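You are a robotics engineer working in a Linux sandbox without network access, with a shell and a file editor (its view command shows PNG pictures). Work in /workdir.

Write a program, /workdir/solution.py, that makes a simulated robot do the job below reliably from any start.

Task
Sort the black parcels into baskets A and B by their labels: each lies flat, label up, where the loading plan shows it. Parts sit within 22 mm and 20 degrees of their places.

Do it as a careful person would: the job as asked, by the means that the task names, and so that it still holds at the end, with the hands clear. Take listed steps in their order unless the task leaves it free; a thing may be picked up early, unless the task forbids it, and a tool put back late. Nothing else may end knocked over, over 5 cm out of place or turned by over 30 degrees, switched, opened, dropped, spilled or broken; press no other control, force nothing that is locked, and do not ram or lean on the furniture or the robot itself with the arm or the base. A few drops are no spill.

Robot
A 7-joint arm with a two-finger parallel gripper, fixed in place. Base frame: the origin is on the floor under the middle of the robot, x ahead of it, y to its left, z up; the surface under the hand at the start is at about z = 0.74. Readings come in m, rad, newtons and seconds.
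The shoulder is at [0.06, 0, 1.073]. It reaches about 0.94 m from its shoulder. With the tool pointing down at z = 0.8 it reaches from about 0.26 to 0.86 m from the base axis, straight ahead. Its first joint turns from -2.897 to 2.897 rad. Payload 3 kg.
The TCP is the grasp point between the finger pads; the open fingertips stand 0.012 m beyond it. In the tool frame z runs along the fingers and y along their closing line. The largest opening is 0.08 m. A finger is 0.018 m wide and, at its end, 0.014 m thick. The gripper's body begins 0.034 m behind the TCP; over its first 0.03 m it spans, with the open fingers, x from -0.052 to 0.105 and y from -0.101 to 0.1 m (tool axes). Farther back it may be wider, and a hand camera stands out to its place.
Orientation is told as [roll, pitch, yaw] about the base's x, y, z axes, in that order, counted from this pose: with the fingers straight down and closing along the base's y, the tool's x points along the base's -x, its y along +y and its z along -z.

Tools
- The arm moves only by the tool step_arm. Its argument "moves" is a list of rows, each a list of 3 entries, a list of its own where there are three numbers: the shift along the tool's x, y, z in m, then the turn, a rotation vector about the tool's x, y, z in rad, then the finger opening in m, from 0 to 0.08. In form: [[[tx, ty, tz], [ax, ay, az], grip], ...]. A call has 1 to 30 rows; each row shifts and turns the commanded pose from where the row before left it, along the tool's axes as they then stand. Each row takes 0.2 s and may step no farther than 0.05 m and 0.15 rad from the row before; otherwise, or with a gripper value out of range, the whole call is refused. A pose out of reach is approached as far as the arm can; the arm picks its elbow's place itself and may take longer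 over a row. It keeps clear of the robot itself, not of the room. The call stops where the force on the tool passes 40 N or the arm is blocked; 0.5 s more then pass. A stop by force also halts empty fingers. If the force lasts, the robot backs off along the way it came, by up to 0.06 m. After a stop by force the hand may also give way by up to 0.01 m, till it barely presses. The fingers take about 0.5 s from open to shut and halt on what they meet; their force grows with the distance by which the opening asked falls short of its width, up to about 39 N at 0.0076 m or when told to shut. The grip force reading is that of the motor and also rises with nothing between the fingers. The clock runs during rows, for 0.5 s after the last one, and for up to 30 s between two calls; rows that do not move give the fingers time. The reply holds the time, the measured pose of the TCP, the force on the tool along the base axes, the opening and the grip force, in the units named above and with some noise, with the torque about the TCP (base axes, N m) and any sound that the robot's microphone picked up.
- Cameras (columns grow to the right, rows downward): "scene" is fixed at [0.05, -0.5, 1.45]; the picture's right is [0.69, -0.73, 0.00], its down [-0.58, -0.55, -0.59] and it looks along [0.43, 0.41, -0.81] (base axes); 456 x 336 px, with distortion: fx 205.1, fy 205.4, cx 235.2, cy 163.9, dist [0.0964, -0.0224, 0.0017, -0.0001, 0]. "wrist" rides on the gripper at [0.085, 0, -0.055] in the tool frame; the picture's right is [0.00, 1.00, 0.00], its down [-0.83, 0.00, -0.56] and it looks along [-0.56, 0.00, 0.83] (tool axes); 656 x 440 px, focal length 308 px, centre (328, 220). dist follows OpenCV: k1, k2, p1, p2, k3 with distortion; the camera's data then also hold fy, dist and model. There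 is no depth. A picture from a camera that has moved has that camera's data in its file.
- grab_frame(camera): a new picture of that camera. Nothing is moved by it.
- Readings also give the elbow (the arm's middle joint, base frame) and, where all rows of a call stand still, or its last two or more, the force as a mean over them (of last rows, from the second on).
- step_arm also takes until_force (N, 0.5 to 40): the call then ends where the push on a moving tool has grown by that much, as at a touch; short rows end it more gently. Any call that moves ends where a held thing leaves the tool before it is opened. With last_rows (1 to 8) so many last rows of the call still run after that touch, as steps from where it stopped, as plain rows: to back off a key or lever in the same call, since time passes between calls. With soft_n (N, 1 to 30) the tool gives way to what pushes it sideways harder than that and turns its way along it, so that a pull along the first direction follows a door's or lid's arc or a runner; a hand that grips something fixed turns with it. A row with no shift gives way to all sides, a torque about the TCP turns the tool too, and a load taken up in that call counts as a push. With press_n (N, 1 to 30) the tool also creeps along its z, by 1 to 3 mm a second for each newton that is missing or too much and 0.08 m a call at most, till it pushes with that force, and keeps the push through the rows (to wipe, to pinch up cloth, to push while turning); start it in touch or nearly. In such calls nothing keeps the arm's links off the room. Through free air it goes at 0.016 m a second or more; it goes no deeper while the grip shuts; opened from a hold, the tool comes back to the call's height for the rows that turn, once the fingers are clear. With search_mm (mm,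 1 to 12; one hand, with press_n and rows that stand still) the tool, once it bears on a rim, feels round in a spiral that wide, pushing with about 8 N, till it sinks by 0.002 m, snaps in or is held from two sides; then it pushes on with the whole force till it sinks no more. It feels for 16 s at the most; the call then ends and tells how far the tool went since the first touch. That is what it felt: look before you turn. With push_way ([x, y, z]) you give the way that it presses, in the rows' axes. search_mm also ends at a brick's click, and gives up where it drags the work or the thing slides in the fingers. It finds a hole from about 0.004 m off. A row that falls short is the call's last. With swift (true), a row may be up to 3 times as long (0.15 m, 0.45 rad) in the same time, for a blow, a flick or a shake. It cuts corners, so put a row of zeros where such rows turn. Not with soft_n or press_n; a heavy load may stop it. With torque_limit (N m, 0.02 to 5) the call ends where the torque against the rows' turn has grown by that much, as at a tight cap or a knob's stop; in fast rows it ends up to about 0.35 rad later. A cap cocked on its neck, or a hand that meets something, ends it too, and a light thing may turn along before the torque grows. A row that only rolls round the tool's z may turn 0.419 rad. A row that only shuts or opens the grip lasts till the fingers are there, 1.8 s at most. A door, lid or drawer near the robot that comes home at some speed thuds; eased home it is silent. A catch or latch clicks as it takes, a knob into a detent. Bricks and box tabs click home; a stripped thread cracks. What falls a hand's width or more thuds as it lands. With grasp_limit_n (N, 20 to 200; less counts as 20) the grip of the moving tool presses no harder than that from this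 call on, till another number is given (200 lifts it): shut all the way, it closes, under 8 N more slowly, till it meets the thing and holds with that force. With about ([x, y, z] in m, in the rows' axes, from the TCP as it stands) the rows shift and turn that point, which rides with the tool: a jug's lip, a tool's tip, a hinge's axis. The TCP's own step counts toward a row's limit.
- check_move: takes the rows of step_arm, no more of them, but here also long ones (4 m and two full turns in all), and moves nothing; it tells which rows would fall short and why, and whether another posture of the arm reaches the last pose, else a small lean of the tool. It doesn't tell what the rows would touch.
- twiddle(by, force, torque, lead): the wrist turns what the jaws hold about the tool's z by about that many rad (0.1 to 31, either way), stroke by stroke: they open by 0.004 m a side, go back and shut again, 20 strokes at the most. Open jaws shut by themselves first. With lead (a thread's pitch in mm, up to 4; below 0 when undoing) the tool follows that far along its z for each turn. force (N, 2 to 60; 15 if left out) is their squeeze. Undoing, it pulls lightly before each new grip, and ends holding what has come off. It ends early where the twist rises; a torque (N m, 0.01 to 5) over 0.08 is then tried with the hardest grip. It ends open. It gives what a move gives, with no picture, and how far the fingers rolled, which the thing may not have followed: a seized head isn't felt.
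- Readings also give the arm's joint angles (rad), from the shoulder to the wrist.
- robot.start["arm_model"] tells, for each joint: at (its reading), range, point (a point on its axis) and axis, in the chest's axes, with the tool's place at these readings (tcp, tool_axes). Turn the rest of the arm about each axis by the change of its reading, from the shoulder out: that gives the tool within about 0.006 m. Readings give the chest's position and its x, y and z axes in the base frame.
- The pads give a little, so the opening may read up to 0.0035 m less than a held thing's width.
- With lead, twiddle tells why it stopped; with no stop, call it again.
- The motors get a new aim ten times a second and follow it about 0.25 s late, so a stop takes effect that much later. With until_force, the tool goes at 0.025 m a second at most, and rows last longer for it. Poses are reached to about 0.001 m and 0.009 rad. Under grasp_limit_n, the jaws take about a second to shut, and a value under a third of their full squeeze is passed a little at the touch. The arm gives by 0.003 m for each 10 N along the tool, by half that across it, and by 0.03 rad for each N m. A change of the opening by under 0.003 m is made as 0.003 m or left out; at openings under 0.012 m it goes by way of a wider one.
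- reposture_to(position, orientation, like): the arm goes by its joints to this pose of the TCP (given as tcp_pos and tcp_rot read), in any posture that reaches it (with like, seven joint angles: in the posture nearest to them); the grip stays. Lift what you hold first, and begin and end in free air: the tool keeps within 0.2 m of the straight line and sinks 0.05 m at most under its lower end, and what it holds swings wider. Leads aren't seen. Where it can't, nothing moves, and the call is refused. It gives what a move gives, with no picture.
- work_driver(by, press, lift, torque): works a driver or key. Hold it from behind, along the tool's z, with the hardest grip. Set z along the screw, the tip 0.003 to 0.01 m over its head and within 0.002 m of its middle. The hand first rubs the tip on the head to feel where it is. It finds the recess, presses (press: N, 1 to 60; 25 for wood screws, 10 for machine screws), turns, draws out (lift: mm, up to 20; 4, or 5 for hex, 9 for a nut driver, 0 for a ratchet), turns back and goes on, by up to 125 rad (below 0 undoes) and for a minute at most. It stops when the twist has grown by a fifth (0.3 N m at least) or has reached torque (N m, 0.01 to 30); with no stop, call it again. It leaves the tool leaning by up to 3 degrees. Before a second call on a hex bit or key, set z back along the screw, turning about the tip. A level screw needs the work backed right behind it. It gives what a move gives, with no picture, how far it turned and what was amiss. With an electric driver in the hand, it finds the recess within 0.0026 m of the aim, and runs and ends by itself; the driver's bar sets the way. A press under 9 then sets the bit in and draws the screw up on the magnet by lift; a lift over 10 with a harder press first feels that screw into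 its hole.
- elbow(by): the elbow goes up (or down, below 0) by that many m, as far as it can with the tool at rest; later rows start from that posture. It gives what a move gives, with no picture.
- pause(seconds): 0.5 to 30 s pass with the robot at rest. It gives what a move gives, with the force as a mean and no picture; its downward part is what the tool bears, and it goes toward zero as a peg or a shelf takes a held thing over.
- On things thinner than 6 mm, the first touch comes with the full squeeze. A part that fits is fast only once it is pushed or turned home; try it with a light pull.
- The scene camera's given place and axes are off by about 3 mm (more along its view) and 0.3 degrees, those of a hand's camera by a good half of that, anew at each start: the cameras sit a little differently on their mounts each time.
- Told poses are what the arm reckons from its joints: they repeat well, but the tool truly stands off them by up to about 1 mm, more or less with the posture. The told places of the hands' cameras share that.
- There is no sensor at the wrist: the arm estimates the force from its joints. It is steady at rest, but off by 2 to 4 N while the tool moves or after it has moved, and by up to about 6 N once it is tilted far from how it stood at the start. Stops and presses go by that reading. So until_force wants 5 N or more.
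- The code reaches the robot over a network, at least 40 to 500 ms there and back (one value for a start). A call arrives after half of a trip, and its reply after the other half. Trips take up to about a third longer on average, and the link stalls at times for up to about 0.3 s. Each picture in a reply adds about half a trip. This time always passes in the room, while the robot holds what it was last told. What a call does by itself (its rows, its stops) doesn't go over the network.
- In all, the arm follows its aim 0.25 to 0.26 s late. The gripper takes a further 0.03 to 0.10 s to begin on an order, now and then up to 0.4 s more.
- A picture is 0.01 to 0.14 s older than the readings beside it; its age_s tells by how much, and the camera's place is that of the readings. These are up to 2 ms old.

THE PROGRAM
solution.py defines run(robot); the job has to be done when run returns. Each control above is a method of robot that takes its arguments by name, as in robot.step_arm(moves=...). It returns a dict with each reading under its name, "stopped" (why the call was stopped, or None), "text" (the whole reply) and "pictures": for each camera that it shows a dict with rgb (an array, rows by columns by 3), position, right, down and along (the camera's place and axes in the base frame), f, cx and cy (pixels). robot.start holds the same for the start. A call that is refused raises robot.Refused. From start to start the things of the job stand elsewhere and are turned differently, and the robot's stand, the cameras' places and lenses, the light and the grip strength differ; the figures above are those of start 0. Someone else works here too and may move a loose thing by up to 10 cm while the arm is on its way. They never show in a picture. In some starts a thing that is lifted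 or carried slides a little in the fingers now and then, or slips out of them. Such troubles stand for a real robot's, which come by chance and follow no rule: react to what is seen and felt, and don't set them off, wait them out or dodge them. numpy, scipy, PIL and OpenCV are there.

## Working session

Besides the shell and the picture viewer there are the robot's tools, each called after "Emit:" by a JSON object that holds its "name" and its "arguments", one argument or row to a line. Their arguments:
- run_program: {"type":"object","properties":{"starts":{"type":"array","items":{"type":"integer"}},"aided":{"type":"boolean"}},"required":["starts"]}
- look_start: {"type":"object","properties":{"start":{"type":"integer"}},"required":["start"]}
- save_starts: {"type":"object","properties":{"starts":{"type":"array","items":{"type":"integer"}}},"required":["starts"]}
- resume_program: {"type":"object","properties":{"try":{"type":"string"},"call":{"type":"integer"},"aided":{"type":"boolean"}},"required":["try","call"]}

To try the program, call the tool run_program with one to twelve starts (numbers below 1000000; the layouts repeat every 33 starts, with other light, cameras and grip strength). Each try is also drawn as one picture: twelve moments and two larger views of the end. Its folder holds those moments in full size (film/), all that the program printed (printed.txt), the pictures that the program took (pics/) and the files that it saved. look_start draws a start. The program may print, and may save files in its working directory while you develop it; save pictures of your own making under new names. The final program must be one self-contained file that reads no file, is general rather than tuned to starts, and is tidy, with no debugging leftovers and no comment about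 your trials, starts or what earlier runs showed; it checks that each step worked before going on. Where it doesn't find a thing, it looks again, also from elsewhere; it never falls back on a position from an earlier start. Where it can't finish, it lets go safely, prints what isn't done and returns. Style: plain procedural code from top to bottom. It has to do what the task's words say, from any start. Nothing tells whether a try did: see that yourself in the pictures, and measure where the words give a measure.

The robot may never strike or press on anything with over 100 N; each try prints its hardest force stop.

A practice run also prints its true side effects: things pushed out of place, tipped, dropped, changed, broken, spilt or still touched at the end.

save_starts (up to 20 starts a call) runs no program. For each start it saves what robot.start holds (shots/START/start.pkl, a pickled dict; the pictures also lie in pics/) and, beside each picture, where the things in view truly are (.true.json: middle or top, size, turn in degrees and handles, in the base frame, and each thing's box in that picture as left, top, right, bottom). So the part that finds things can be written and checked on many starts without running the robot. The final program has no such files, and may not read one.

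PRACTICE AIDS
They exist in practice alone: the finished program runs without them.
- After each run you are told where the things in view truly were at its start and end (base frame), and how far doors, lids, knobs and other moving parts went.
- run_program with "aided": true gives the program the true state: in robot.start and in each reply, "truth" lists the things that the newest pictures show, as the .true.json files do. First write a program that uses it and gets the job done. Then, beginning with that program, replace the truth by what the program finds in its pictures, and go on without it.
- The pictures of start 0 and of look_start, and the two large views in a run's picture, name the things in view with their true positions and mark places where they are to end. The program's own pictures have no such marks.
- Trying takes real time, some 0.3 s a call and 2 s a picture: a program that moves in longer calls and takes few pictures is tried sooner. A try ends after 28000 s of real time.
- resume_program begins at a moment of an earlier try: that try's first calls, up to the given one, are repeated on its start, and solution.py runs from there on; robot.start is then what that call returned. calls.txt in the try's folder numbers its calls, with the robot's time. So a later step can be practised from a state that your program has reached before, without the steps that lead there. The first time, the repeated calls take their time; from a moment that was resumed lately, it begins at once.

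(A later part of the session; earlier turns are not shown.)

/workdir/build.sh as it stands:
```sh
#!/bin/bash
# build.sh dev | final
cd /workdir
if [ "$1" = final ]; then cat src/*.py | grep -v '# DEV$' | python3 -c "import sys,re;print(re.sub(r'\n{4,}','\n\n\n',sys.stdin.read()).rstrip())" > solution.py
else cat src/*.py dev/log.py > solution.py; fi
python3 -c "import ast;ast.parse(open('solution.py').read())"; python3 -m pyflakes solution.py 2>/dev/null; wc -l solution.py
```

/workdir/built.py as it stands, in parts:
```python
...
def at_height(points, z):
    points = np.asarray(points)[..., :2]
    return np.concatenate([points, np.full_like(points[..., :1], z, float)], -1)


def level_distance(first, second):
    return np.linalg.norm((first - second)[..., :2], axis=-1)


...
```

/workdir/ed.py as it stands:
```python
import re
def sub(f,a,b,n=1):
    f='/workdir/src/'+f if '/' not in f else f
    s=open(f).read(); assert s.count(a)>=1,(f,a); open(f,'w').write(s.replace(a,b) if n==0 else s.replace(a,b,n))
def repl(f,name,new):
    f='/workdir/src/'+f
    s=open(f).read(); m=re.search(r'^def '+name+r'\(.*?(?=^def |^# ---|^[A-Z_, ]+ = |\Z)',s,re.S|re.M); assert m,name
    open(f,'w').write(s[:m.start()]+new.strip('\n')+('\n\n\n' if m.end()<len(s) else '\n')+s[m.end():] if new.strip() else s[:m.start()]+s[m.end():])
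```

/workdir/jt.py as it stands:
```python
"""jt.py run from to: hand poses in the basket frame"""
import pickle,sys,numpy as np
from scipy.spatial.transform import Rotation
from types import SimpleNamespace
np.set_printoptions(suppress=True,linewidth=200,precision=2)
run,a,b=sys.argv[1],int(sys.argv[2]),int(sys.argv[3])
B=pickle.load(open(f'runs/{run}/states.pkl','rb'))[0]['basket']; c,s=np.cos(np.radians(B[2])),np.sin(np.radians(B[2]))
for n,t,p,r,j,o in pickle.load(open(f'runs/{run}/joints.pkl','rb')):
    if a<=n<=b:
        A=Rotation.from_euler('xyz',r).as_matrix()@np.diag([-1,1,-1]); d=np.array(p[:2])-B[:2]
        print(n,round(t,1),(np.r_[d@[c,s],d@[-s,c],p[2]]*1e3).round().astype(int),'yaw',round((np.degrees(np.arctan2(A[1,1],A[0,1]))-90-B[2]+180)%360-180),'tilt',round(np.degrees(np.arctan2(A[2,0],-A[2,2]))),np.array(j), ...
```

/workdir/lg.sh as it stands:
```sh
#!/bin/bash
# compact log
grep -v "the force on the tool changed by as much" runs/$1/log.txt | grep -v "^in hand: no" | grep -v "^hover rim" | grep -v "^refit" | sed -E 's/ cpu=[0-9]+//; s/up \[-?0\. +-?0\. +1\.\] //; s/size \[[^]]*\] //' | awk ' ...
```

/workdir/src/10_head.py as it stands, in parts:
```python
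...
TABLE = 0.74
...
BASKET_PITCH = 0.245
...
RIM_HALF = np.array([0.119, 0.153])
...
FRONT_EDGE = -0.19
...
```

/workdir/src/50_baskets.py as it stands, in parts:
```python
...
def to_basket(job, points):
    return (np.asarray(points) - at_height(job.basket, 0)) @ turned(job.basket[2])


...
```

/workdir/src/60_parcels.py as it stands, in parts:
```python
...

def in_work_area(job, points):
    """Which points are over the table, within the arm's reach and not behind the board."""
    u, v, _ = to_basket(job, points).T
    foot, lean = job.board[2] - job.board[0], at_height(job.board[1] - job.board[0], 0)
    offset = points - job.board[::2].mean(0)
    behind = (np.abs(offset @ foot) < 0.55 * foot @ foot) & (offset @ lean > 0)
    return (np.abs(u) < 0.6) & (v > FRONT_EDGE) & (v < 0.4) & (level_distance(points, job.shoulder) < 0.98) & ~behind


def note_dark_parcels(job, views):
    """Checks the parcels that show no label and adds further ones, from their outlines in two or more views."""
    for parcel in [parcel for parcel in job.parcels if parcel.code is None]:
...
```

Emit:
{"name": "run_program", "arguments": {
  "starts": [142,143,144,145,146,147,148,149,150,151,165,166]
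}}

```text
start 142: the program ran to its end; ended at 1452 s after 806 calls; force stops 0; side effects: none; picture: runs/032_start142/film.png
truly, at the start (base frame, m): route parcel middle [0.736, 0.201, 0.752], turned 78.0 degrees; route parcel middle [0.101, 0.628, 0.756], turned -24.0 degrees; route parcel middle [0.632, 0.23, 0.753], turned 23.0 degrees; route parcel middle [0.202, 0.827, 0.754], turned -128.0 degrees; route parcel middle [0.588, 0.063, 0.751], turned -120.0 degrees; route parcel middle [0.316, 0.786, 0.755], turned 59.0 degrees; route parcel middle [0.757, 0.365, 0.757], turned 139.0 degrees; route parcel middle [0.02, 0.835, 0.755], turned 21.0 degrees; route parcel middle [0.022, 0.565, 0.754], turned -3.0 degrees; route parcel middle [0.678, 0.121, 0.75], turned 118.0 degrees; route parcel middle [0.025, 0.72, 0.753], turned 69.0 degrees; route parcel middle [0.172, 0.722, 0.755], turned -71.0 degrees; route parcel middle [0.528, 0.117, 0.752], turned -153.0 degrees
truly, at the end (base frame, m): route parcel middle [0.287, 0.627, 0.755], turned -45.0 degrees; route parcel middle [0.354, 0.561, 0.759], turned -44.0 degrees; route parcel middle [0.249, 0.587, 0.756], turned -45.0 degrees; route parcel middle [0.308, 0.51, 0.757], turned -45.0 degrees; route parcel middle [0.202, 0.538, 0.754], turned -45.0 degrees; route parcel middle [0.257, 0.458, 0.758], turned -44.0 degrees; route parcel middle [0.151, 0.489, 0.76], turned -44.0 degrees; route parcel middle [0.459, 0.452, 0.758], turned -44.0 degrees; route parcel middle [0.529, 0.388, 0.757], turned -44.0 degrees; route parcel middle [0.424, 0.415, 0.754], turned -45.0 degrees; route parcel middle [0.479, 0.338, 0.756], turned -45.0 degrees; route parcel middle [0.376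, 0.365, 0.759], turned -45.0 degrees; route parcel middle [0.433, 0.288, 0.755], turned -44.0 degrees; double basket middle [0.34, 0.439, 0.785], turned -45.0 degrees; loading plan middle [0.598, 0.607, 0.873], turned -42.0 degrees
truly, parts that move: brown mailer right inner wall turns from 90 (shut) to 0 (open) degrees: 0 at the start, 0 to 0 on the way, 0 at the end
Trying again: a move ended early (stopped in row 8: the held thing left the tool; the comm
END # 806 n 13 worst [11.5  1.2]
All parcels are in their places.

start 143: the program ran to its end; ended at 1157 s after 777 calls; force stops 0; side effects: none; picture: runs/032_start143/film.png
truly, at the start (base frame, m): 
truly, at the end (base frame, m): route parcel middle [0.545, 0.042, 0.755], turned -90.0 degrees; route parcel middle [0.545, -0.056, 0.759], turned -89.0 degrees; route parcel middle [0.491, 0.041, 0.756], turned -90.0 degrees; route parcel middle [0.476, -0.053, 0.757], turned -90.0 degrees; route parcel middle [0.422, 0.04, 0.754], turned -90.0 degrees; route parcel middle [0.405, -0.055, 0.758], turned -89.0 degrees; route parcel middle [0.351, 0.039, 0.76], turned -90.0 degrees; route parcel middle [0.544, -0.203, 0.758], turned -89.0 degrees; route parcel middle [0.546, -0.298, 0.757], turned -89.0 degrees; route parcel middle [0.492, -0.203, 0.754], turned -90.0 degrees; route parcel middle [0.493, -0.3, 0.756], turned -89.0 degrees; route parcel middle [0.422, -0.205, 0.759], turned -90.0 degrees; route parcel middle [0.423, -0.303, 0.755], turned -90.0 degrees; double basket middle [0.45, -0.13, 0.785], turned -90.0 degrees; loading plan middle [0.782, -0.167, 0.873], turned -85.0 degrees
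truly, parts that move: brown mailer right inner wall turns from 90 (shut) to 0 (open) degrees: 0 at the start, 0 to 0 on the way, 0 at the end
Trying again: a move ended early (short of its goal).
END # 777 n 13 worst [12.2  1.2]
All parcels are in their places.

start 144: the program ran to its end; ended at 2490 s after 1326 calls; force stops 0; side effects: none; picture: runs/032_start144/film.png
truly, at the start (base frame, m): 
truly, at the end (base frame, m): route parcel middle [0.287, 0.554, 0.755], turned -45.0 degrees; route parcel middle [0.353, 0.488, 0.759], turned -45.0 degrees; route parcel middle [0.246, 0.52, 0.756], turned -44.0 degrees; route parcel middle [0.302, 0.44, 0.757], turned -45.0 degrees; route parcel middle [0.199, 0.47, 0.754], turned -45.0 degrees; route parcel middle [0.253, 0.39, 0.758], turned -44.0 degrees; route parcel middle [0.15, 0.421, 0.76], turned -45.0 degrees; route parcel middle [0.459, 0.381, 0.758], turned -44.0 degrees; route parcel middle [0.527, 0.315, 0.757], turned -44.0 degrees; route parcel middle [0.421, 0.344, 0.754], turned -45.0 degrees; route parcel middle [0.489, 0.275, 0.756], turned -44.0 degrees; route parcel middle [0.372, 0.296, 0.759], turned -45.0 degrees; route parcel middle [0.441, 0.227, 0.755], turned -45.0 degrees; double basket middle [0.339, 0.368, 0.785], turned -45.0 degrees; loading plan middle [0.613, 0.544, 0.873], turned -51.0 degrees
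truly, parts that move: brown mailer right inner wall turns from 90 (shut) to 0 (open) degrees: 0 at the start, 0 to 0 on the way, 0 at the end
Trying again: a move ended early (stopped in row 5: the held thing left the tool; the comm
Trying again: a move ended early (stopped in row 15: the held thing left the tool; the com
Trying again: a move ended early (stopped in row 20: the held thing left the tool; the com
Trying again: a move ended early (stopped in row 5: the held thing left the tool; the comm
Trying again: a move ended early (stopped in row 6: the held thing left the tool; the comm
Trying again: a move ended early (stopped in row 2: the held thing left the tool; the comm
Trying again: a move ended early (stopped in row 7: the held thing left the tool; the comm
Trying again: a move ended early (stopped in row 4: the held thing left the tool; the comm
END # 1326 n 13 worst [12.2  1. ]
All parcels are in their places.

start 145: the program ran to its end; ended at 1461 s after 913 calls; force stops 0; side effects: none; picture: runs/032_start145/film.png
truly, at the start (base frame, m): 
truly, at the end (base frame, m): route parcel middle [0.325, 0.518, 0.755], turned -45.0 degrees; route parcel middle [0.389, 0.456, 0.759], turned -44.0 degrees; route parcel middle [0.273, 0.471, 0.756], turned -44.0 degrees; route parcel middle [0.341, 0.406, 0.757], turned -45.0 degrees; route parcel middle [0.226, 0.422, 0.754], turned -45.0 degrees; route parcel middle [0.289, 0.355, 0.758], turned -44.0 degrees; route parcel middle [0.185, 0.385, 0.76], turned -45.0 degrees; route parcel middle [0.497, 0.346, 0.758], turned -45.0 degrees; route parcel middle [0.564, 0.283, 0.757], turned -44.0 degrees; route parcel middle [0.459, 0.308, 0.754], turned -45.0 degrees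; route parcel middle [0.526, 0.244, 0.756], turned -44.0 degrees; route parcel middle [0.409, 0.261, 0.759], turned -45.0 degrees; route parcel middle [0.476, 0.195, 0.755], turned -45.0 degrees; double basket middle [0.375, 0.333, 0.785], turned -45.0 degrees; loading plan middle [0.584, 0.531, 0.873], turned -51.0 degrees
truly, parts that move: brown mailer right inner wall turns from 90 (shut) to 0 (open) degrees: 0 at the start, 0 to 0 on the way, 0 at the end
Trying again: a move ended early (stopped in row 12: the held thing left the tool; the com
Trying again: a move ended early (stopped in row 2: the held thing left the tool; the comm
Trying again: the parcel met something on its way down.
END # 913 n 13 worst [12.1  1.4]
All parcels are in their places.

start 146: the program ran to its end; ended at 1092 s after 735 calls; force stops 0; side effects: none; picture: runs/032_start146/film.png
truly, at the start (base frame, m): 
truly, at the end (base frame, m): route parcel middle [0.554, -0.216, 0.755], turned -135.0 degrees; route parcel middle [0.488, -0.282, 0.759], turned -135.0 degrees; route parcel middle [0.506, -0.167, 0.756], turned -135.0 degrees; route parcel middle [0.438, -0.232, 0.757], turned -135.0 degrees; route parcel middle [0.457, -0.119, 0.754], turned -135.0 degrees; route parcel middle [0.387, -0.185, 0.758], turned -135.0 degrees; route parcel middle [0.418, -0.079, 0.76], turned -135.0 degrees; route parcel middle [0.38, -0.39, 0.758], turned -134.0 degrees; route parcel middle [0.313, -0.457, 0.757], turned -134.0 degrees; route parcel middle [0.343, -0.351, 0.754], turned -135.0 degrees; route parcel middle [0.277, -0.417, 0.756], turned -134.0 degrees; route parcel middle [0.295, -0.301, 0.759], turned -135.0 degrees; route parcel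 middle [0.228, -0.37, 0.755], turned -135.0 degrees; double basket middle [0.368, -0.269, 0.785], turned -135.0 degrees; loading plan middle [0.591, -0.539, 0.873], turned -133.0 degrees
truly, parts that move: brown mailer right outer wall turns from 90 (shut) to 0 (open) degrees: -0 at the start, -0 to -0 on the way, -0 at the end
END # 735 n 13 worst [12.4  1. ]
All parcels are in their places.

start 147: the program ran to its end; ended at 1017 s after 705 calls; force stops 0; side effects: none; picture: runs/032_start147/film.png
truly, at the start (base frame, m): route parcel middle [0.708, -0.414, 0.752], turned 90.0 degrees; route parcel middle [0.425, 0.27, 0.756], turned -80.0 degrees; route parcel middle [0.378, -0.316, 0.753], turned -6.0 degrees; route parcel middle [0.68, 0.476, 0.754], turned 72.0 degrees; route parcel middle [0.427, -0.52, 0.751], turned -65.0 degrees; route parcel middle [0.649, 0.352, 0.755], turned -168.0 degrees; route parcel middle [0.654, -0.317, 0.757], turned -175.0 degrees; route parcel middle [0.328, 0.448, 0.755], turned 29.0 degrees; route parcel middle [0.34, 0.33, 0.754], turned 4.0 degrees; route parcel middle [0.555, -0.389, 0.75], turned -79.0 degrees; route parcel middle [0.523, 0.423, 0.753], turned -8.0 degrees; route parcel middle [0.501, 0.313, 0.755], turned -94.0 degrees; route parcel middle [0.352, -0.379, 0.752], turned -176.0 degrees
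truly, at the end (base frame, m): route parcel middle [0.548, 0.14, 0.755], turned -90.0 degrees; route parcel middle [0.546, 0.045, 0.759], turned -89.0 degrees; route parcel middle [0.476, 0.146, 0.756], turned -90.0 degrees; route parcel middle [0.493, 0.047, 0.757], turned -90.0 degrees; route parcel middle [0.406, 0.14, 0.754], turned -90.0 degrees; route parcel middle [0.424, 0.044, 0.758], turned -90.0 degrees; route parcel middle [0.354, 0.139, 0.76], turned -89.0 degrees; route parcel middle [0.546, -0.103, 0.758], turned -90.0 degrees; route parcel middle [0.545, -0.198, 0.757], turned -89.0 degrees; route parcel middle [0.493, -0.105, 0.754], turned -90.0 degrees; route parcel middle [0.492, -0.2, 0.756], turned -89.0 degrees; route parcel middle [0.424, -0.106, 0.759], turned -90.0 degrees; route parcel middle [0.424, -0.201, 0.755], turned -89.0 degrees; double basket middle [0.45, -0.03, 0.785], turned -90.0 degrees; loading plan middle [0.72, 0.057, 0.873], turned -91.0 degrees
truly, parts that move: brown mailer right inner wall turns from 90 (shut) to 0 (open) degrees: 0 at the start, 0 to 0 on the way, 0 at the end; brown mailer right lid wing turns from 90 (shut) to 0 (open) degrees: 0 at the start, 0 to 0 on the way, 0 at the end
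END # 705 n 13 worst [11.5  1.4]
All parcels are in their places.

start 148: the program ran to its end; ended at 1257 s after 751 calls; force stops 0; side effects: none; picture: runs/032_start148/film.png
truly, at the start (base frame, m): route parcel middle [0.552, -0.614, 0.752], turned 58.0 degrees; route parcel middle [0.444, 0.178, 0.756], turned -103.0 degrees; route parcel middle [0.442, -0.458, 0.753], turned -32.0 degrees; route parcel middle [0.622, 0.235, 0.754], turned -111.0 degrees; route parcel middle [0.327, -0.582, 0.751], turned 150.0 degrees; route parcel middle [0.723, 0.148, 0.755], turned 10.0 degrees; route parcel middle [0.564, -0.482, 0.757], turned -97.0 degrees; route parcel middle [0.353, 0.335, 0.755], turned 35.0 degrees; route parcel middle [0.338, 0.203, 0.754], turned 76.0 degrees; route parcel middle [0.447, -0.561, 0.75], turned 37.0 degrees; route parcel middle [0.496, 0.277, 0.753], turned -21.0 degrees; route parcel middle [0.532, 0.166, 0.755], turned 68.0 degrees; route parcel middle [0.327, -0.465, 0.752], turned -25.0 degrees; double basket middle [0.45, -0.13, 0.785], turned -90.0 degrees
truly, at the end (base frame, m): route parcel middle [0.545, 0.038, 0.755], turned -90.0 degrees; route parcel middle [0.545, -0.057, 0.759], turned -90.0 degrees; route parcel middle [0.475, 0.038, 0.756], turned -90.0 degrees; route parcel middle [0.474, -0.055, 0.757], turned -90.0 degrees; route parcel middle [0.406, 0.04, 0.754], turned -90.0 degrees; route parcel middle [0.406, -0.058, 0.758], turned -89.0 degrees; route parcel middle [0.352, 0.038, 0.76], turned -89.0 degrees; route parcel middle [0.543, -0.206, 0.758], turned -90.0 degrees; route parcel middle [0.545, -0.304, 0.757], turned -92.0 degrees; route parcel middle [0.491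, -0.206, 0.754], turned -89.0 degrees; route parcel middle [0.491, -0.301, 0.756], turned -90.0 degrees; route parcel middle [0.423, -0.206, 0.759], turned -90.0 degrees; route parcel middle [0.424, -0.304, 0.755], turned -90.0 degrees; double basket middle [0.45, -0.13, 0.785], turned -90.0 degrees; loading plan middle [0.739, -0.206, 0.873], turned -97.0 degrees
truly, parts that move: brown mailer right inner wall turns from 90 (shut) to 0 (open) degrees: 0 at the start, 0 to 0 on the way, 0 at the end
END # 751 n 13 worst [12.9  1.8]
All parcels are in their places.

start 149: the program ran to its end; ended at 1934 s after 1178 calls; force stops 0; side effects: none; picture: runs/032_start149/film.png
truly, at the start (base frame, m): route parcel middle [0.725, 0.187, 0.752], turned -34.0 degrees; route parcel middle [0.099, 0.573, 0.756], turned -158.0 degrees; route parcel middle [0.604, 0.162, 0.753], turned 43.0 degrees; route parcel middle [0.105, 0.764, 0.754], turned -129.0 degrees; route parcel middle [0.564, 0.013, 0.751], turned -85.0 degrees; route parcel middle [0.274, 0.774, 0.755], turned -124.0 degrees; route parcel middle [0.765, 0.381, 0.757], turned 133.0 degrees; route parcel middle [-0.083, 0.632, 0.755], turned -57.0 degrees; route parcel middle [0.028, 0.484, 0.754], turned -11.0 degrees; route parcel middle [0.653, 0.072, 0.75], turned 48.0 degrees; route parcel middle [0.029, 0.628, 0.753], turned 40.0 degrees; route parcel middle [0.148, 0.687, 0.755], turned -78.0 degrees; route parcel middle [0.486, 0.08, 0.752], turned 55.0 degrees; double basket middle [0.339, 0.368, 0.785], turned -45.0 degrees
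truly, at the end (base frame, m): route parcel middle [0.287, 0.556, 0.755], turned -44.0 degrees; route parcel middle [0.355, 0.488, 0.759], turned -44.0 degrees; route parcel middle [0.251, 0.516, 0.756], turned -45.0 degrees; route parcel middle [0.318, 0.45, 0.757], turned -45.0 degrees; route parcel middle [0.201, 0.468, 0.754], turned -45.0 degrees; route parcel middle [0.269, 0.401, 0.758], turned -45.0 degrees; route parcel middle [0.154, 0.416, 0.76], turned -45.0 degrees; route parcel middle [0.461, 0.382, 0.758], turned -45.0 degrees; route parcel middle [0.527, 0.317, 0.757], turned -44.0 degrees; route parcel middle [0.412, 0.332, 0.754], turned -45.0 degrees; route parcel middle [0.49, 0.277, 0.756], turned -44.0 degrees; route parcel middle [0.365, 0.283, 0.759], turned -45.0 degrees; route parcel middle [0.444, 0.227, 0.755], turned -45.0 degrees; double basket middle [0.34, 0.367, 0.785], turned -45.0 degrees; loading plan middle [0.524, 0.63, 0.873], turned -57.0 degrees
truly, parts that move: brown mailer right inner wall turns from 90 (shut) to 0 (open) degrees: 0 at the start, 0 to 0 on the way, 0 at the end
Trying again: a parcel is not where it was.
Trying again: the fingers did not close on the parcel.
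Trying again: the hand has no clear way.
Trying again: a move ended early (stopped in row 15: the held thing left the tool; the com
Trying again: the parcel met something on its way down.
Trying again: a move ended early (stopped in row 10: the held thing left the tool; the com
END # 1178 n 13 worst [11.3  1.5]
All parcels are in their places.

start 150: the program ran to its end; ended at 1436 s after 838 calls; force stops 0; side effects: none; picture: runs/032_start150/film.png
truly, at the start (base frame, m): route parcel middle [0.728, 0.368, 0.752], turned 143.0 degrees; route parcel middle [0.004, 0.654, 0.756], turned -17.0 degrees; route parcel middle [0.494, 0.261, 0.753], turned 57.0 degrees; route parcel middle [-0.01, 0.834, 0.754], turned -119.0 degrees; route parcel middle [0.503, 0.024, 0.751], turned -132.0 degrees; route parcel middle [0.233, 0.778, 0.755], turned 155.0 degrees; route parcel middle [0.609, 0.253, 0.757], turned -128.0 degrees; route parcel middle [-0.128, 0.781, 0.755], turned -143.0 degrees; route parcel middle [-0.083, 0.562, 0.754], turned -38.0 degrees; route parcel middle [0.66, 0.139, 0.75], turned 88.0 degrees; route parcel middle [-0.074, 0.739, 0.753], turned 42.0 degrees; route parcel middle [0.128, 0.732, 0.755], turned -39.0 degrees; route parcel middle [0.425, 0.111, 0.752], turned -11.0 degrees; double basket middle [0.269, 0.438, 0.785], turned -45.0 degrees
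truly, at the end (base frame, m): route parcel middle [0.218, 0.625, 0.755], turned -45.0 degrees; route parcel middle [0.282, 0.559, 0.759], turned -44.0 degrees; route parcel middle [0.185, 0.582, 0.756], turned -45.0 degrees; route parcel middle [0.234, 0.509, 0.757], turned -45.0 degrees; route parcel middle [0.131, 0.539, 0.754], turned -45.0 degrees; route parcel middle [0.185, 0.459, 0.758], turned -44.0 degrees; route parcel middle [0.082, 0.49, 0.76], turned -45.0 degrees; route parcel middle [0.389, 0.453, 0.758], turned -44.0 degrees; route parcel middle [0.458, 0.388, 0.757], turned -44.0 degrees; route parcel middle [0.351, 0.414, 0.754], turned -44.0 degrees; route parcel middle [0.408, 0.338, 0.756], turned -45.0 degrees; route parcel middle [0.303, 0.366, 0.759], turned -45.0 degrees; route parcel middle [0.36, 0.289, 0.755], turned -44.0 degrees; double basket middle [0.269, 0.439, 0.785], turned -45.0 degrees; loading plan middle [0.548, 0.614, 0.873], turned -46.0 degrees
truly, parts that move: brown mailer right inner wall turns from 90 (shut) to 0 (open) degrees: 0 at the start, 0 to 0 on the way, 0 at the end
END # 838 n 13 worst [13.1  1.8]
All parcels are in their places.

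start 151: the program ran to its end; ended at 1270 s after 722 calls; force stops 0; side effects: none; picture: runs/032_start151/film.png
truly, at the start (base frame, m): 
truly, at the end (base frame, m): route parcel middle [0.358, 0.485, 0.755], turned -45.0 degrees; route parcel middle [0.42, 0.423, 0.759], turned -44.0 degrees; route parcel middle [0.308, 0.436, 0.756], turned -45.0 degrees; route parcel middle [0.384, 0.381, 0.757], turned -45.0 degrees; route parcel middle [0.259, 0.387, 0.754], turned -45.0 degrees; route parcel middle [0.338, 0.331, 0.758], turned -45.0 degrees; route parcel middle [0.22, 0.35, 0.76], turned -45.0 degrees; route parcel middle [0.529, 0.312, 0.758], turned -45.0 degrees; route parcel middle [0.597, 0.246, 0.757], turned -44.0 degrees; route parcel middle [0.481, 0.26, 0.754], turned -45.0 degrees; route parcel middle [0.562, 0.205, 0.756], turned -44.0 degrees; route parcel middle [0.432, 0.213, 0.759], turned -44.0 degrees; route parcel middle [0.512, 0.157, 0.755], turned -45.0 degrees; double basket middle [0.41, 0.297, 0.785], turned -45.0 degrees; loading plan middle [0.59, 0.531, 0.873], turned -49.0 degrees
truly, parts that move: brown mailer right inner wall turns from 90 (shut) to 0 (open) degrees: 0 at the start, 0 to 0 on the way, 0 at the end
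END # 722 n 13 worst [11.3  0.9]
All parcels are in their places.

start 165: the program ran to its end; ended at 1330 s after 807 calls; force stops 0; side effects: none; picture: runs/032_start165/film.png
truly, at the start (base frame, m): 
truly, at the end (base frame, m): route parcel middle [0.596, 0.09, 0.755], turned -90.0 degrees; route parcel middle [0.596, -0.002, 0.759], turned -90.0 degrees; route parcel middle [0.525, 0.075, 0.756], turned -81.0 degrees; route parcel middle [0.542, -0.003, 0.757], turned -90.0 degrees; route parcel middle [0.457, 0.089, 0.754], turned -90.0 degrees; route parcel middle [0.474, -0.005, 0.758], turned -90.0 degrees; route parcel middle [0.404, 0.093, 0.76], turned -90.0 degrees; route parcel middle [0.595, -0.155, 0.758], turned -90.0 degrees; route parcel middle [0.596, -0.25, 0.757], turned -89.0 degrees; route parcel middle [0.542, -0.154, 0.754], turned -90.0 degrees; route parcel middle [0.541, -0.248, 0.756], turned -89.0 degrees; route parcel middle [0.474, -0.155, 0.759], turned -90.0 degrees; route parcel middle [0.475, -0.25, 0.755], turned -90.0 degrees; double basket middle [0.5, -0.08, 0.785], turned -90.0 degrees; loading plan middle [0.825, 0.008, 0.873], turned -84.0 degrees
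truly, parts that move: brown mailer right inner wall turns from 90 (shut) to 0 (open) degrees: 0 at the start, 0 to 0 on the way, 0 at the end
Trying again: a parcel is not where it was.
END # 807 n 13 worst [15.6  8.6]
All parcels are in their places.

start 166: the program ran to its end; ended at 1412 s after 845 calls; force stops 0; side effects: none; picture: runs/032_start166/film.png
truly, at the start (base frame, m): 
truly, at the end (base frame, m): route parcel middle [0.288, 0.556, 0.755], turned -44.0 degrees; route parcel middle [0.355, 0.488, 0.759], turned -44.0 degrees; route parcel middle [0.238, 0.505, 0.756], turned -45.0 degrees; route parcel middle [0.306, 0.437, 0.757], turned -45.0 degrees; route parcel middle [0.191, 0.457, 0.754], turned -45.0 degrees; route parcel middle [0.257, 0.387, 0.758], turned -44.0 degrees; route parcel middle [0.15, 0.419, 0.76], turned -45.0 degrees; route parcel middle [0.461, 0.381, 0.758], turned -45.0 degrees; route parcel middle [0.529, 0.316, 0.757], turned -44.0 degrees; route parcel middle [0.411, 0.332, 0.754], turned -45.0 degrees; route parcel middle [0.489, 0.277, 0.756], turned -44.0 degrees; route parcel middle [0.365, 0.283, 0.759], turned -44.0 degrees; route parcel middle [0.442, 0.228, 0.755], turned -45.0 degrees; double basket middle [0.34, 0.368, 0.785], turned -45.0 degrees; loading plan middle [0.623, 0.56, 0.873], turned -39.0 degrees
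truly, parts that move: brown mailer right inner wall turns from 90 (shut) to 0 (open) degrees: 0 at the start, 0 to 0 on the way, 0 at the end
Trying again: a move ended early (stopped in row 4: the held thing left the tool; the comm
Trying again: the parcel is no longer held as it was.
END # 845 n 13 worst [12.2  1.3]
All parcels are in their places.
```

```bash
cd /workdir && for s in 032_start143 032_start165 032_start149; do echo "--- $s"; ./lg.sh $s 150 | grep -v "short:\|drift\|^unwind" | grep -B2 -A2 "Trying again: \(a move ended early (short\|a parcel is not\|the fingers did\|the hand has\|the parcel met\)" | cut -c1-150; done; for s in 031_start114 031_start133 031_start141 032_start145; do echo "--- $s"; grep -B3 "met something on its way down" runs/$s/log.txt | sed -E 's/ cpu=[0-9]+//; s/size \[[^]]*\] //' | cut -c1-150; done; ./lg.sh 032_start165 150 | grep -A1 " A3 "
```

```text
--- 032_start143
== #340 t=498 n=13 stow A4 [-388.  120.  754.] yaw 64 | [(-388, 120, 756, 64, 0), (-76, 27, 759, 0, 0)]
== #370 t=542 n=13 carry None [-457.   11.  754.] yaw -111 up [ 0.  0. -1.] | [(-450, 30, 759, 69, 45), (-427, -55, 797, 69, -45)]
Trying again: a move ended early (short of its goal).
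== #412 t=601 n=13 carry None [-424.  -50.  777.] yaw 90 up [-1.  0.  0.] | [(-422, -44, 798, -111, -45), (-382, -70, 759, -111, 45)]
== #435 t=637 n=13 stow B4 [-375.  -51.  754.] yaw -111 | [(-375, -51, 756, -111, 0), (170, 27, 759, 0, 0)]
--- 032_start165
== #71 t=108 n=13 push B2 [170.  27. 757.] yaw 0 | [(169, -2
== #88 t=137 n=13 stow B1 [-519. -131.  754.] yaw -47 | [(-519, -131, 756, 133, 0), (75, 26, 759, -180, 0)]
Trying again: a parcel is not where it was.
== #106 t=164 n=13 stow B1 [-430. -133.  754.] yaw -46 | [(-430, -133, 756, 134, 0), (75, 26, 759, -180, 0)]
== #132 t=203 n=13 push B1 [ 76.  27. 757.] yaw 0 | [(76, -2
--- 032_start149
== #281 t=414 n=14 push B4 [170.  27. 756.] yaw 0 | [(170, -
== #294 t=434 n=14 carry None [172. 257. 830.] yaw -126 up [-0.43  0.65  0.63] | [(180, 251, 849, 144, -30), (333, 169, 793, 144, -30)]
Trying again: a parcel is not where it was.
== #312 t=460 n=13 carry None [333.  41. 754.] yaw 86 up [ 0.  0. -1.] | [(333, 41, 756, 176, 0), (350, 150, 756, -124, 0)]
Trying again: the fingers did not close on the parcel.
   merits 0.69 0.67 blob [390. 119. 753.] [ 0.  0. -1.] [64. 37. 27.] 3.0 0.9
== #339 t=500 n=13 carry None [390. 119. 753.] yaw -92 up [ 0.  0. -1.] | [(390, 119, 756, 88, 0), (325, 100, 756, 178, 0)]
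== #361 t=533 n=13 carry None [325. 100. 753.] yaw -2 up [ 0. -0. -1.] | [(341, 99, 759, -2, 45), (-450, -106, 788, 88, -45)]
Trying again: the hand has no clear way.
   merits 0.65 0.64 blob [351. 151. 753.] [ 0.  0. -1.] [65. 37. 27.] 3.0 0.9
== #409 t=582 n=13 carry None [351. 151. 753.] yaw -32 up [ 0.  0. -1.] | [(365, 142, 759, -32, 45), (-450, -94, 789, -92, -45)]
--
== #677 t=1004 n=13 carry A2 [-292.    5.  755.] yaw -178 | [(-302, 5, 756, 2, 0), (-383, -55, 756, 32, 0)]
== #700 t=1037 n=13 stow A2 [-375.  -50.  755.] yaw -147 | [(-375, -50, 756, -147, 0), (-75, 27, 759, 0, 0)]
Trying again: the parcel met something on its way down.
== #753 t=1118 n=13 stow A2 [-376.  -50.  755.] yaw -148 | [(-368, -45, 756, -148, 0), (-85, 27, 759, 0, 0)]
   #764 stopped: stopped in row 10: the held thing left the tool; the commanded pose is now the measured one [0.0934, 0.5677, 0.8714] [-1.0, -1.1, -0.
--- 031_start114
== #225 t=340 n=13 stow A4 [-506.  229.  754.] yaw 162 up [0. 0. 1.] | [(-506, 229, 756, 162, 0), (-75, 26, 759, 0, 0)]
in hand: no label
hover rim [-1.6  0.7  0.7] 0.24
Trying again: the parcel met something on its way down.
--- 031_start133
== #439 t=598 n=13 stow A4 [-350.  152.  754.] yaw 13 up [0. 0. 1.] | [(-350, 152, 756, 13, 0), (-75, 27, 759, 0, 0)]
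in hand: no label
hover rim [-0.4 -0.9  0.3] 0.55
Trying again: the parcel met something on its way down.
--- 031_start141
== #44 t=50 n=13 stow A7 [316. 216. 756.] yaw -11 up [0. 0. 1.] | [(316, 216, 756, 169, 0), (-170, -27, 759, -180, 0)]
in hand: no label
hover rim [0.4 0.9 0.1] 1.0
Trying again: the parcel met something on its way down.
--- 032_start145
== #609 t=973 n=13 stow B5 [-357.   -6.  755.] yaw -158 up [0. 0. 1.] | [(-357, -6, 756, 22, 0), (75, -27, 759, -180, 0)]
in hand: no label
hover rim [ 0.  -1.3 -1.1] 0.5
Trying again: the parcel met something on its way down.
== #541 t=877 n=13 stow A3 [400.  25. 754.] yaw 144 | [(400, 25, 756, -36, 0), (-170, 26, 759, -180, 0)]
in hand [-17.1  -3.3  -8.3] -6.5
```

```bash
cd /workdir && cat pic.py; head -22 runs/032_start149/log.txt | sed -E 's/ cpu=[0-9]+//' | cut -c1-130 | grep -v "^in hand\|hover"; python3 jt.py 031_start141 52 66; python3 pic.py 031_start141 45 62 2
```

```text
import glob,sys,os
def pics_of(run):
    calls=[int(l.split()[0]) for l in open(f'runs/{run}/calls.txt') if 'grab_frame' in l]
    files=sorted((f for f in glob.glob(f'runs/{run}/pics/*.png') if not os.path.basename(f).startswith('000_')),key=lambda f:int(os.path.basename(f).split('_')[0]))
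    assert len(calls)==len(files),(len(calls),len(files))
    return dict(zip(calls,files))
if __name__=='__main__':
    from sheet import sheet
    P=pics_of(sys.argv[1]); a,b=int(sys.argv[2]),int(sys.argv[3])
    sel=[(c,f) for c,f in P.items() if a<=c<=b]; print([(c,os.path.basename(f)) for c,f in sel])
    cols=int(sys.argv[4]) if len(sys.argv)>4 else 3
    sheet([f for c,f in sel],'v/a.png',cols,1500//cols if cols>2 else 656)
basket [  0.3399   0.3672 -44.8826] [ 0.6 -3.   3.2 -0.7 -1.  -0.7] 0.98 tags 2.03
   drift 3.3
   merits 0.64 0.6 blob [333.  42. 754.] [ 0.  0. -1.] [65. 36. 27.] 4.0 0.91
   merits 0.65 0.58 blob [-404.  -34.  753.] [ 0.  0. -1.] [73. 36. 27.] 2.0 0.94
   merits -0.11 0.28 blob [171. 257. 830.] [-0.43  0.65  0.63] [65. 38. 27.] 2.0 0.63
== #46 t=54 n=14 stow B2 [-303. -137.  753.] yaw 34 up [0. 0. 1.] size [70. 40. 27.] | [(-312, -143, 756, 34, 0), (160, 27, 759, 0
== #71 t=96 n=14 push B2 [170.  28. 757.] yaw 0 up [0. 0. 1.] size [70. 40. 27.] | [(169, -27, 759, 0, 0), (169, 27, 759, 0, 0), (
== #88 t=122 n=14 stow B1 [-487. -109.  753.] yaw -12 up [0. 0. 1.] size [82. 45. 26.] | [(-487, -109, 756, 168, 0), (75, 26, 759,
== #113 t=160 n=14 push B1 [ 75.  27. 757.] yaw 1 up [0. 0. 1.] size [82. 45. 28.] | [(75, -27, 759, -180, 0), (75, 27, 759, -180,
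== #130 t=186 n=14 stow B5 [-362.   92.  754.] yaw -34 up [0. 0. 1.] size [66. 41. 28.] | [(-362, 92, 756, 146, 0), (75, -27, 759,
== #155 t=220 n=14 push B5 [ 75. -27. 757.] yaw 0 up [0. 0. 1.] size [66. 41. 28.] | [(75, 16, 759, -180, 0), (75, -8, 759, -180, 
== #168 t=239 n=14 stow A1 [400. 144. 752.] yaw 11 up [0. 0. 1.] size [85. 42. 23.] | [(400, 144, 756, -169, 0), (-171, 26, 759, -
== #193 t=273 n=14 push A1 [-171.   27.  755.] yaw 0 up [0. 0. 1.] size [85. 42. 23.] | [(-169, -27, 759, -180, 0), (-170, 27, 759
== #210 t=299 n=14 carry None [-404.  -35.  753.] yaw 85 up [ 0.  0. -1.] size [73. 36. 27.] | [(-406, -55, 759, -95, 45), (-450, 
52 67.1 [316 216 756] yaw 169 tilt 0 [-0.58  0.85  0.14  1.65 -0.17  0.65 -1.74] 0.058
53 68.5 [316 216 756] yaw 169 tilt 0 [-0.58  0.85  0.14  1.65 -0.17  0.65 -1.74] 0.0414
55 73.1 [-171  -28  876] yaw 180 tilt 0 [-0.11 -0.02  0.6   2.7   0.02  0.46 -1.1 ] 0.0414
56 74.1 [-170  -26  879] yaw 180 tilt 0 [-0.11 -0.03  0.59  2.69  0.03  0.47 -1.11] 0.0414
59 76.5 [-170  -27  835] yaw -180 tilt 0 [-0.1   0.14  0.54  2.69 -0.2   0.34 -0.96] 0.0414
60 79.9 [-169  -26  777] yaw -180 tilt 0 [ 0.08  0.34  0.3   2.63 -0.51  0.2  -0.72] 0.0399
61 80.7 [-170  -26  777] yaw -180 tilt 0 [ 0.07  0.34  0.3   2.63 -0.51  0.2  -0.72] 0.0399
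62 82.7 [-170  -27  859] yaw -180 tilt 0 [-0.12  0.05  0.59  2.69 -0.08  0.41 -1.04] 0.0399
65 87.4 [327 248 869] yaw 169 tilt 0 [-0.59  0.73  0.18  1.53 -0.15  0.9  -1.74] 0.0399
66 88.6 [324 250 791] yaw 169 tilt -1 [-0.58  0.87  0.17  1.5  -0.17  0.79 -1.74] 0.0399
[(47, '055_wrist.png'), (57, '068_wrist.png')]
```

View /workdir/v/a.png

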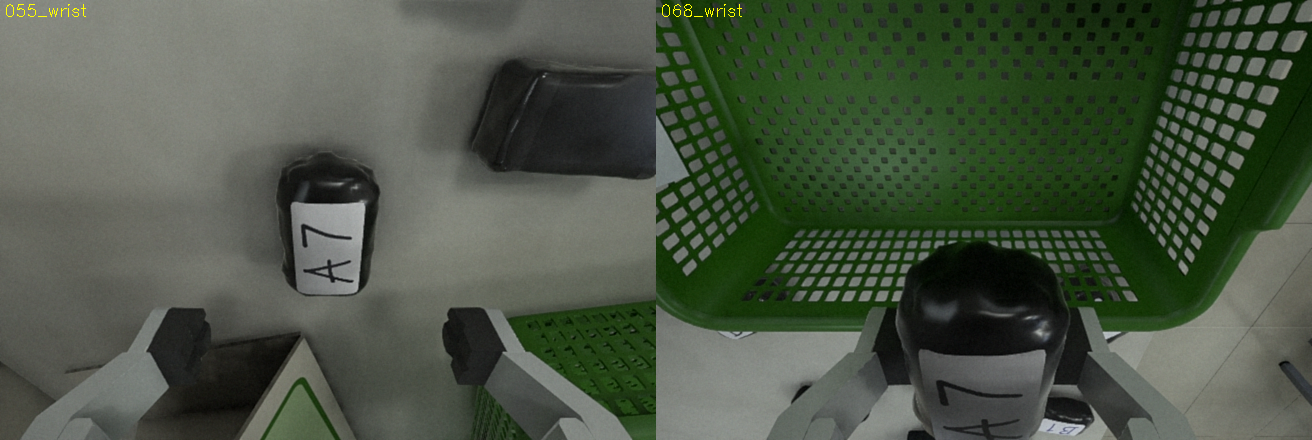

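```bash
cd /workdir && python3 - <<'E'
from ed import *
repl('60_parcels.py','in_work_area','''
def in_work_area(job, points):
    """Which points are on the table or over the baskets, within the arm's reach and not behind the board."""
    u, v, z = to_basket(job, points).T
    foot, lean = job.board[2] - job.board[0], at_height(job.board[1] - job.board[0], 0)
    offset = points - job.board[::2].mean(0)
    behind = (np.abs(offset @ foot) < 0.55 * foot @ foot) & (offset @ lean > 0)
    on_table = (np.abs(u) < 0.6) & (v > FRONT_EDGE) & (v < 0.4) & (z < TABLE + 0.065)
    over_baskets = (np.abs(u) < BASKET_PITCH + 0.03) & (np.abs(v) < RIM_HALF[1] + 0.03)
    return (on_table | over_baskets) & (level_distance(points, job.shoulder) < 0.98) & ~behind
''')
E
grep -n "def to_basket" -A8 src/50_baskets.py; cat t_bg2.py
```

```text
9:def to_basket(job, points):
10-    return (np.asarray(points) - at_height(job.basket, 0)) @ turned(job.basket[2])
11-
12-
13-def basket_ring(job, side, half, z, step=0.006):
14-    outline = rounded_outline(half, BASKET_CORNER, step)[0] + [side * BASKET_PITCH / 2, 0]
15-    return from_basket(job, at_height(outline, z))
16-
17-
from t_bg import *
import glob
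def one(run):
    cv2.setNumThreads(1); out=io.StringIO()
    try: job,V=survey_views(run)
    except Exception as e: return f'{run} {e!r}'
    note_background(job,V)
    s=f"{run} {[((to_basket(job,c).min(0)[:2]*1e3).round().astype(int).tolist(),(to_basket(job,c).max(0)[:2]*1e3).round().astype(int).tolist()) for c in job.clutter[::2]]} {[(round(to_basket(job,c)[:,0].min()*1e3),round(to_basket(job,c)[:,0].max()*1e3)) for c in job.gaps[:2] if len(c)]}"
    if FIT:
        n=len(job.parcels)
        with contextlib.redirect_stdout(out): note_dark_parcels(job,V)
        s+=f' n {n} '+' '.join(str((to_basket(job,p.centre)*1e3).round().astype(int).tolist()) for p in job.parcels[n:])
    return s
FIT=len(sys.argv)>1
if __name__=='__main__':
    with mp.Pool(2) as p: print('\n'.join(p.map(one,[r[5:] for r in sorted(glob.glob('runs/01[7-9]_*')+glob.glob('runs/02*'))],1)))
```

```bash
cd /workdir && sed -i "s#glob.glob('runs/01\[7-9\]_\*')+glob.glob('runs/02\*')#glob.glob('runs/03[12]_*')#" t_bg2.py && OMP_NUM_THREADS=1 timeout 570 python3 t_bg2.py fit | sed -E 's/\[\(.*\)\] n/n/'
```

```text
031_start114 n 11 [-452, 73, 753] [288, -71, 753]
031_start115 n 11 [-408, 45, 753] [328, -8, 753]
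031_start132 n 11 [319, 50, 753] [-435, -30, 753]
031_start133 n 10 [320, 47, 753] [351, 131, 753] [-450, 38, 753]
031_start134 n 11 [-461, 21, 753] [295, -22, 752]
031_start135 n 11 [-431, 25, 753] [322, 1, 753]
031_start136 n 11 [369, 17, 753] [-452, -21, 773]
031_start137 n 11 [-393, 60, 753] [295, 15, 753]
031_start138 n 11 [342, 18, 753] [-470, -31, 753]
031_start139 n 11 [288, 30, 753] [-418, -9, 753]
031_start140 n 11 [290, 11, 752] [-461, -46, 753]
031_start141 n 11 [346, 112, 753] [-452, 10, 753]
032_start142 n 11 [353, 59, 753] [-421, -25, 753]
032_start143 n 11 [280, 9, 753] [-456, 9, 758]
032_start144 n 11 [311, 67, 753] [-455, -1, 753]
032_start145 n 11 [-422, 57, 753] [368, 22, 753]
032_start146 n 11 [340, 23, 753] [-448, -10, 753]
032_start147 n 11 [-452, 74, 754] [288, -69, 753]
032_start148 n 11 [-407, 48, 754] [326, -10, 753]
032_start149 n 11 [333, 42, 753] [-404, -35, 753]
032_start150 n 11 [285, 33, 753] [-456, -32, 753]
032_start151 n 11 [-465, 26, 753] [339, -3, 753]
032_start165 n 11 [318, 49, 753] [-435, -29, 753]
032_start166 n 11 [321, 48, 753] [-450, 37, 753]
```

```bash
cd /workdir && ./build.sh final && awk 'length>120' solution.py; grep -n "DEV\|dev_\|open(\|pickle\|truth" solution.py; grep -n "print(" solution.py; grep -n "#" solution.py | grep -v "^.*# ------" | cut -c1-140; cat src/20_geom.py | head -60
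```

```text
1954 solution.py
1887:            print(f"Trying again: {mishap}.")
1931:            print(f"Trying again: {mishap}.")
1950:        print(f"Stopped: {mishap}.")
1954:    print("All parcels are in their places." if done and not left else f"Not in place: {', '.join(left) or 'all'}.")
26:# The two baskets stand side by side. In their frame u runs across both of them to
27:# the right, v away from the robot and the origin lies on the table between them.
377:# A pose is [x, y, z, yaw, tilt]. At tilt 0 the fingers point down and close across
378:# direction(yaw), with the camera behind them. A positive tilt raises the camera.
698:# A parcel's axes are its length, its width and the way its label faces. Its code is
699:# None until the label has been read.
997:# Obstacles are clouds of points. The hand is a set of boxes along the tool's axes.
1290:# A grip is a pose, the width to grip, the opening to come with and the tilt to turn by.

# ---------------------------------------------------------------- geometry

def wrap(angle, period=360):
    return (angle + period / 2) % period - period / 2


def heading(vector):
    return np.degrees(np.arctan2(vector[1], vector[0]))


def direction(yaw):
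    return np.array([np.cos(np.radians(yaw)), np.sin(np.radians(yaw)), 0.0])


def turned(yaw):
    return np.column_stack([direction(yaw), direction(yaw + 90), UP])


def unit(vector):
    return vector / np.maximum(np.linalg.norm(vector, axis=-1, keepdims=True), 1e-12)


def at_height(points, z):
    points = np.asarray(points)[..., :2]
    return np.concatenate([points, np.full_like(points[..., :1], z, float)], -1)


def level_distance(first, second):
    return np.linalg.norm((first - second)[..., :2], axis=-1)


def grid(*axes):
    return np.stack(np.meshgrid(*axes, indexing="ij"), -1).reshape(-1, len(axes))


def box_corners(low, high):
    return grid(*zip(low, high))


def box_surface(half, step):
    axes = [np.linspace(-h, h, int(2 * h / step) + 2) for h in half]
    points = grid(*axes)
    return points[(np.abs(points) > np.asarray(half) - 1e-9).any(1)]


def rounded_outline(half, radius, step):
    """Points along a rectangle with rounded corners, and their outward normals."""
    core = np.asarray(half) - radius
    points, normals = [], []
    for axis, sign in product((0, 1), (-1, 1)):
        for along in np.arange(-core[1 - axis], core[1 - axis], step):
            points.append(np.roll([sign * core[axis], along], axis))
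            normals.append(np.roll([sign, 0.0], axis))
    for angle in np.arange(1, 360, np.degrees(step / radius)):
        normals.append(direction(angle)[:2])
        points.append(np.sign(normals[-1]) * core)
    return np.array(points) + radius * np.array(normals), np.array(normals)
```

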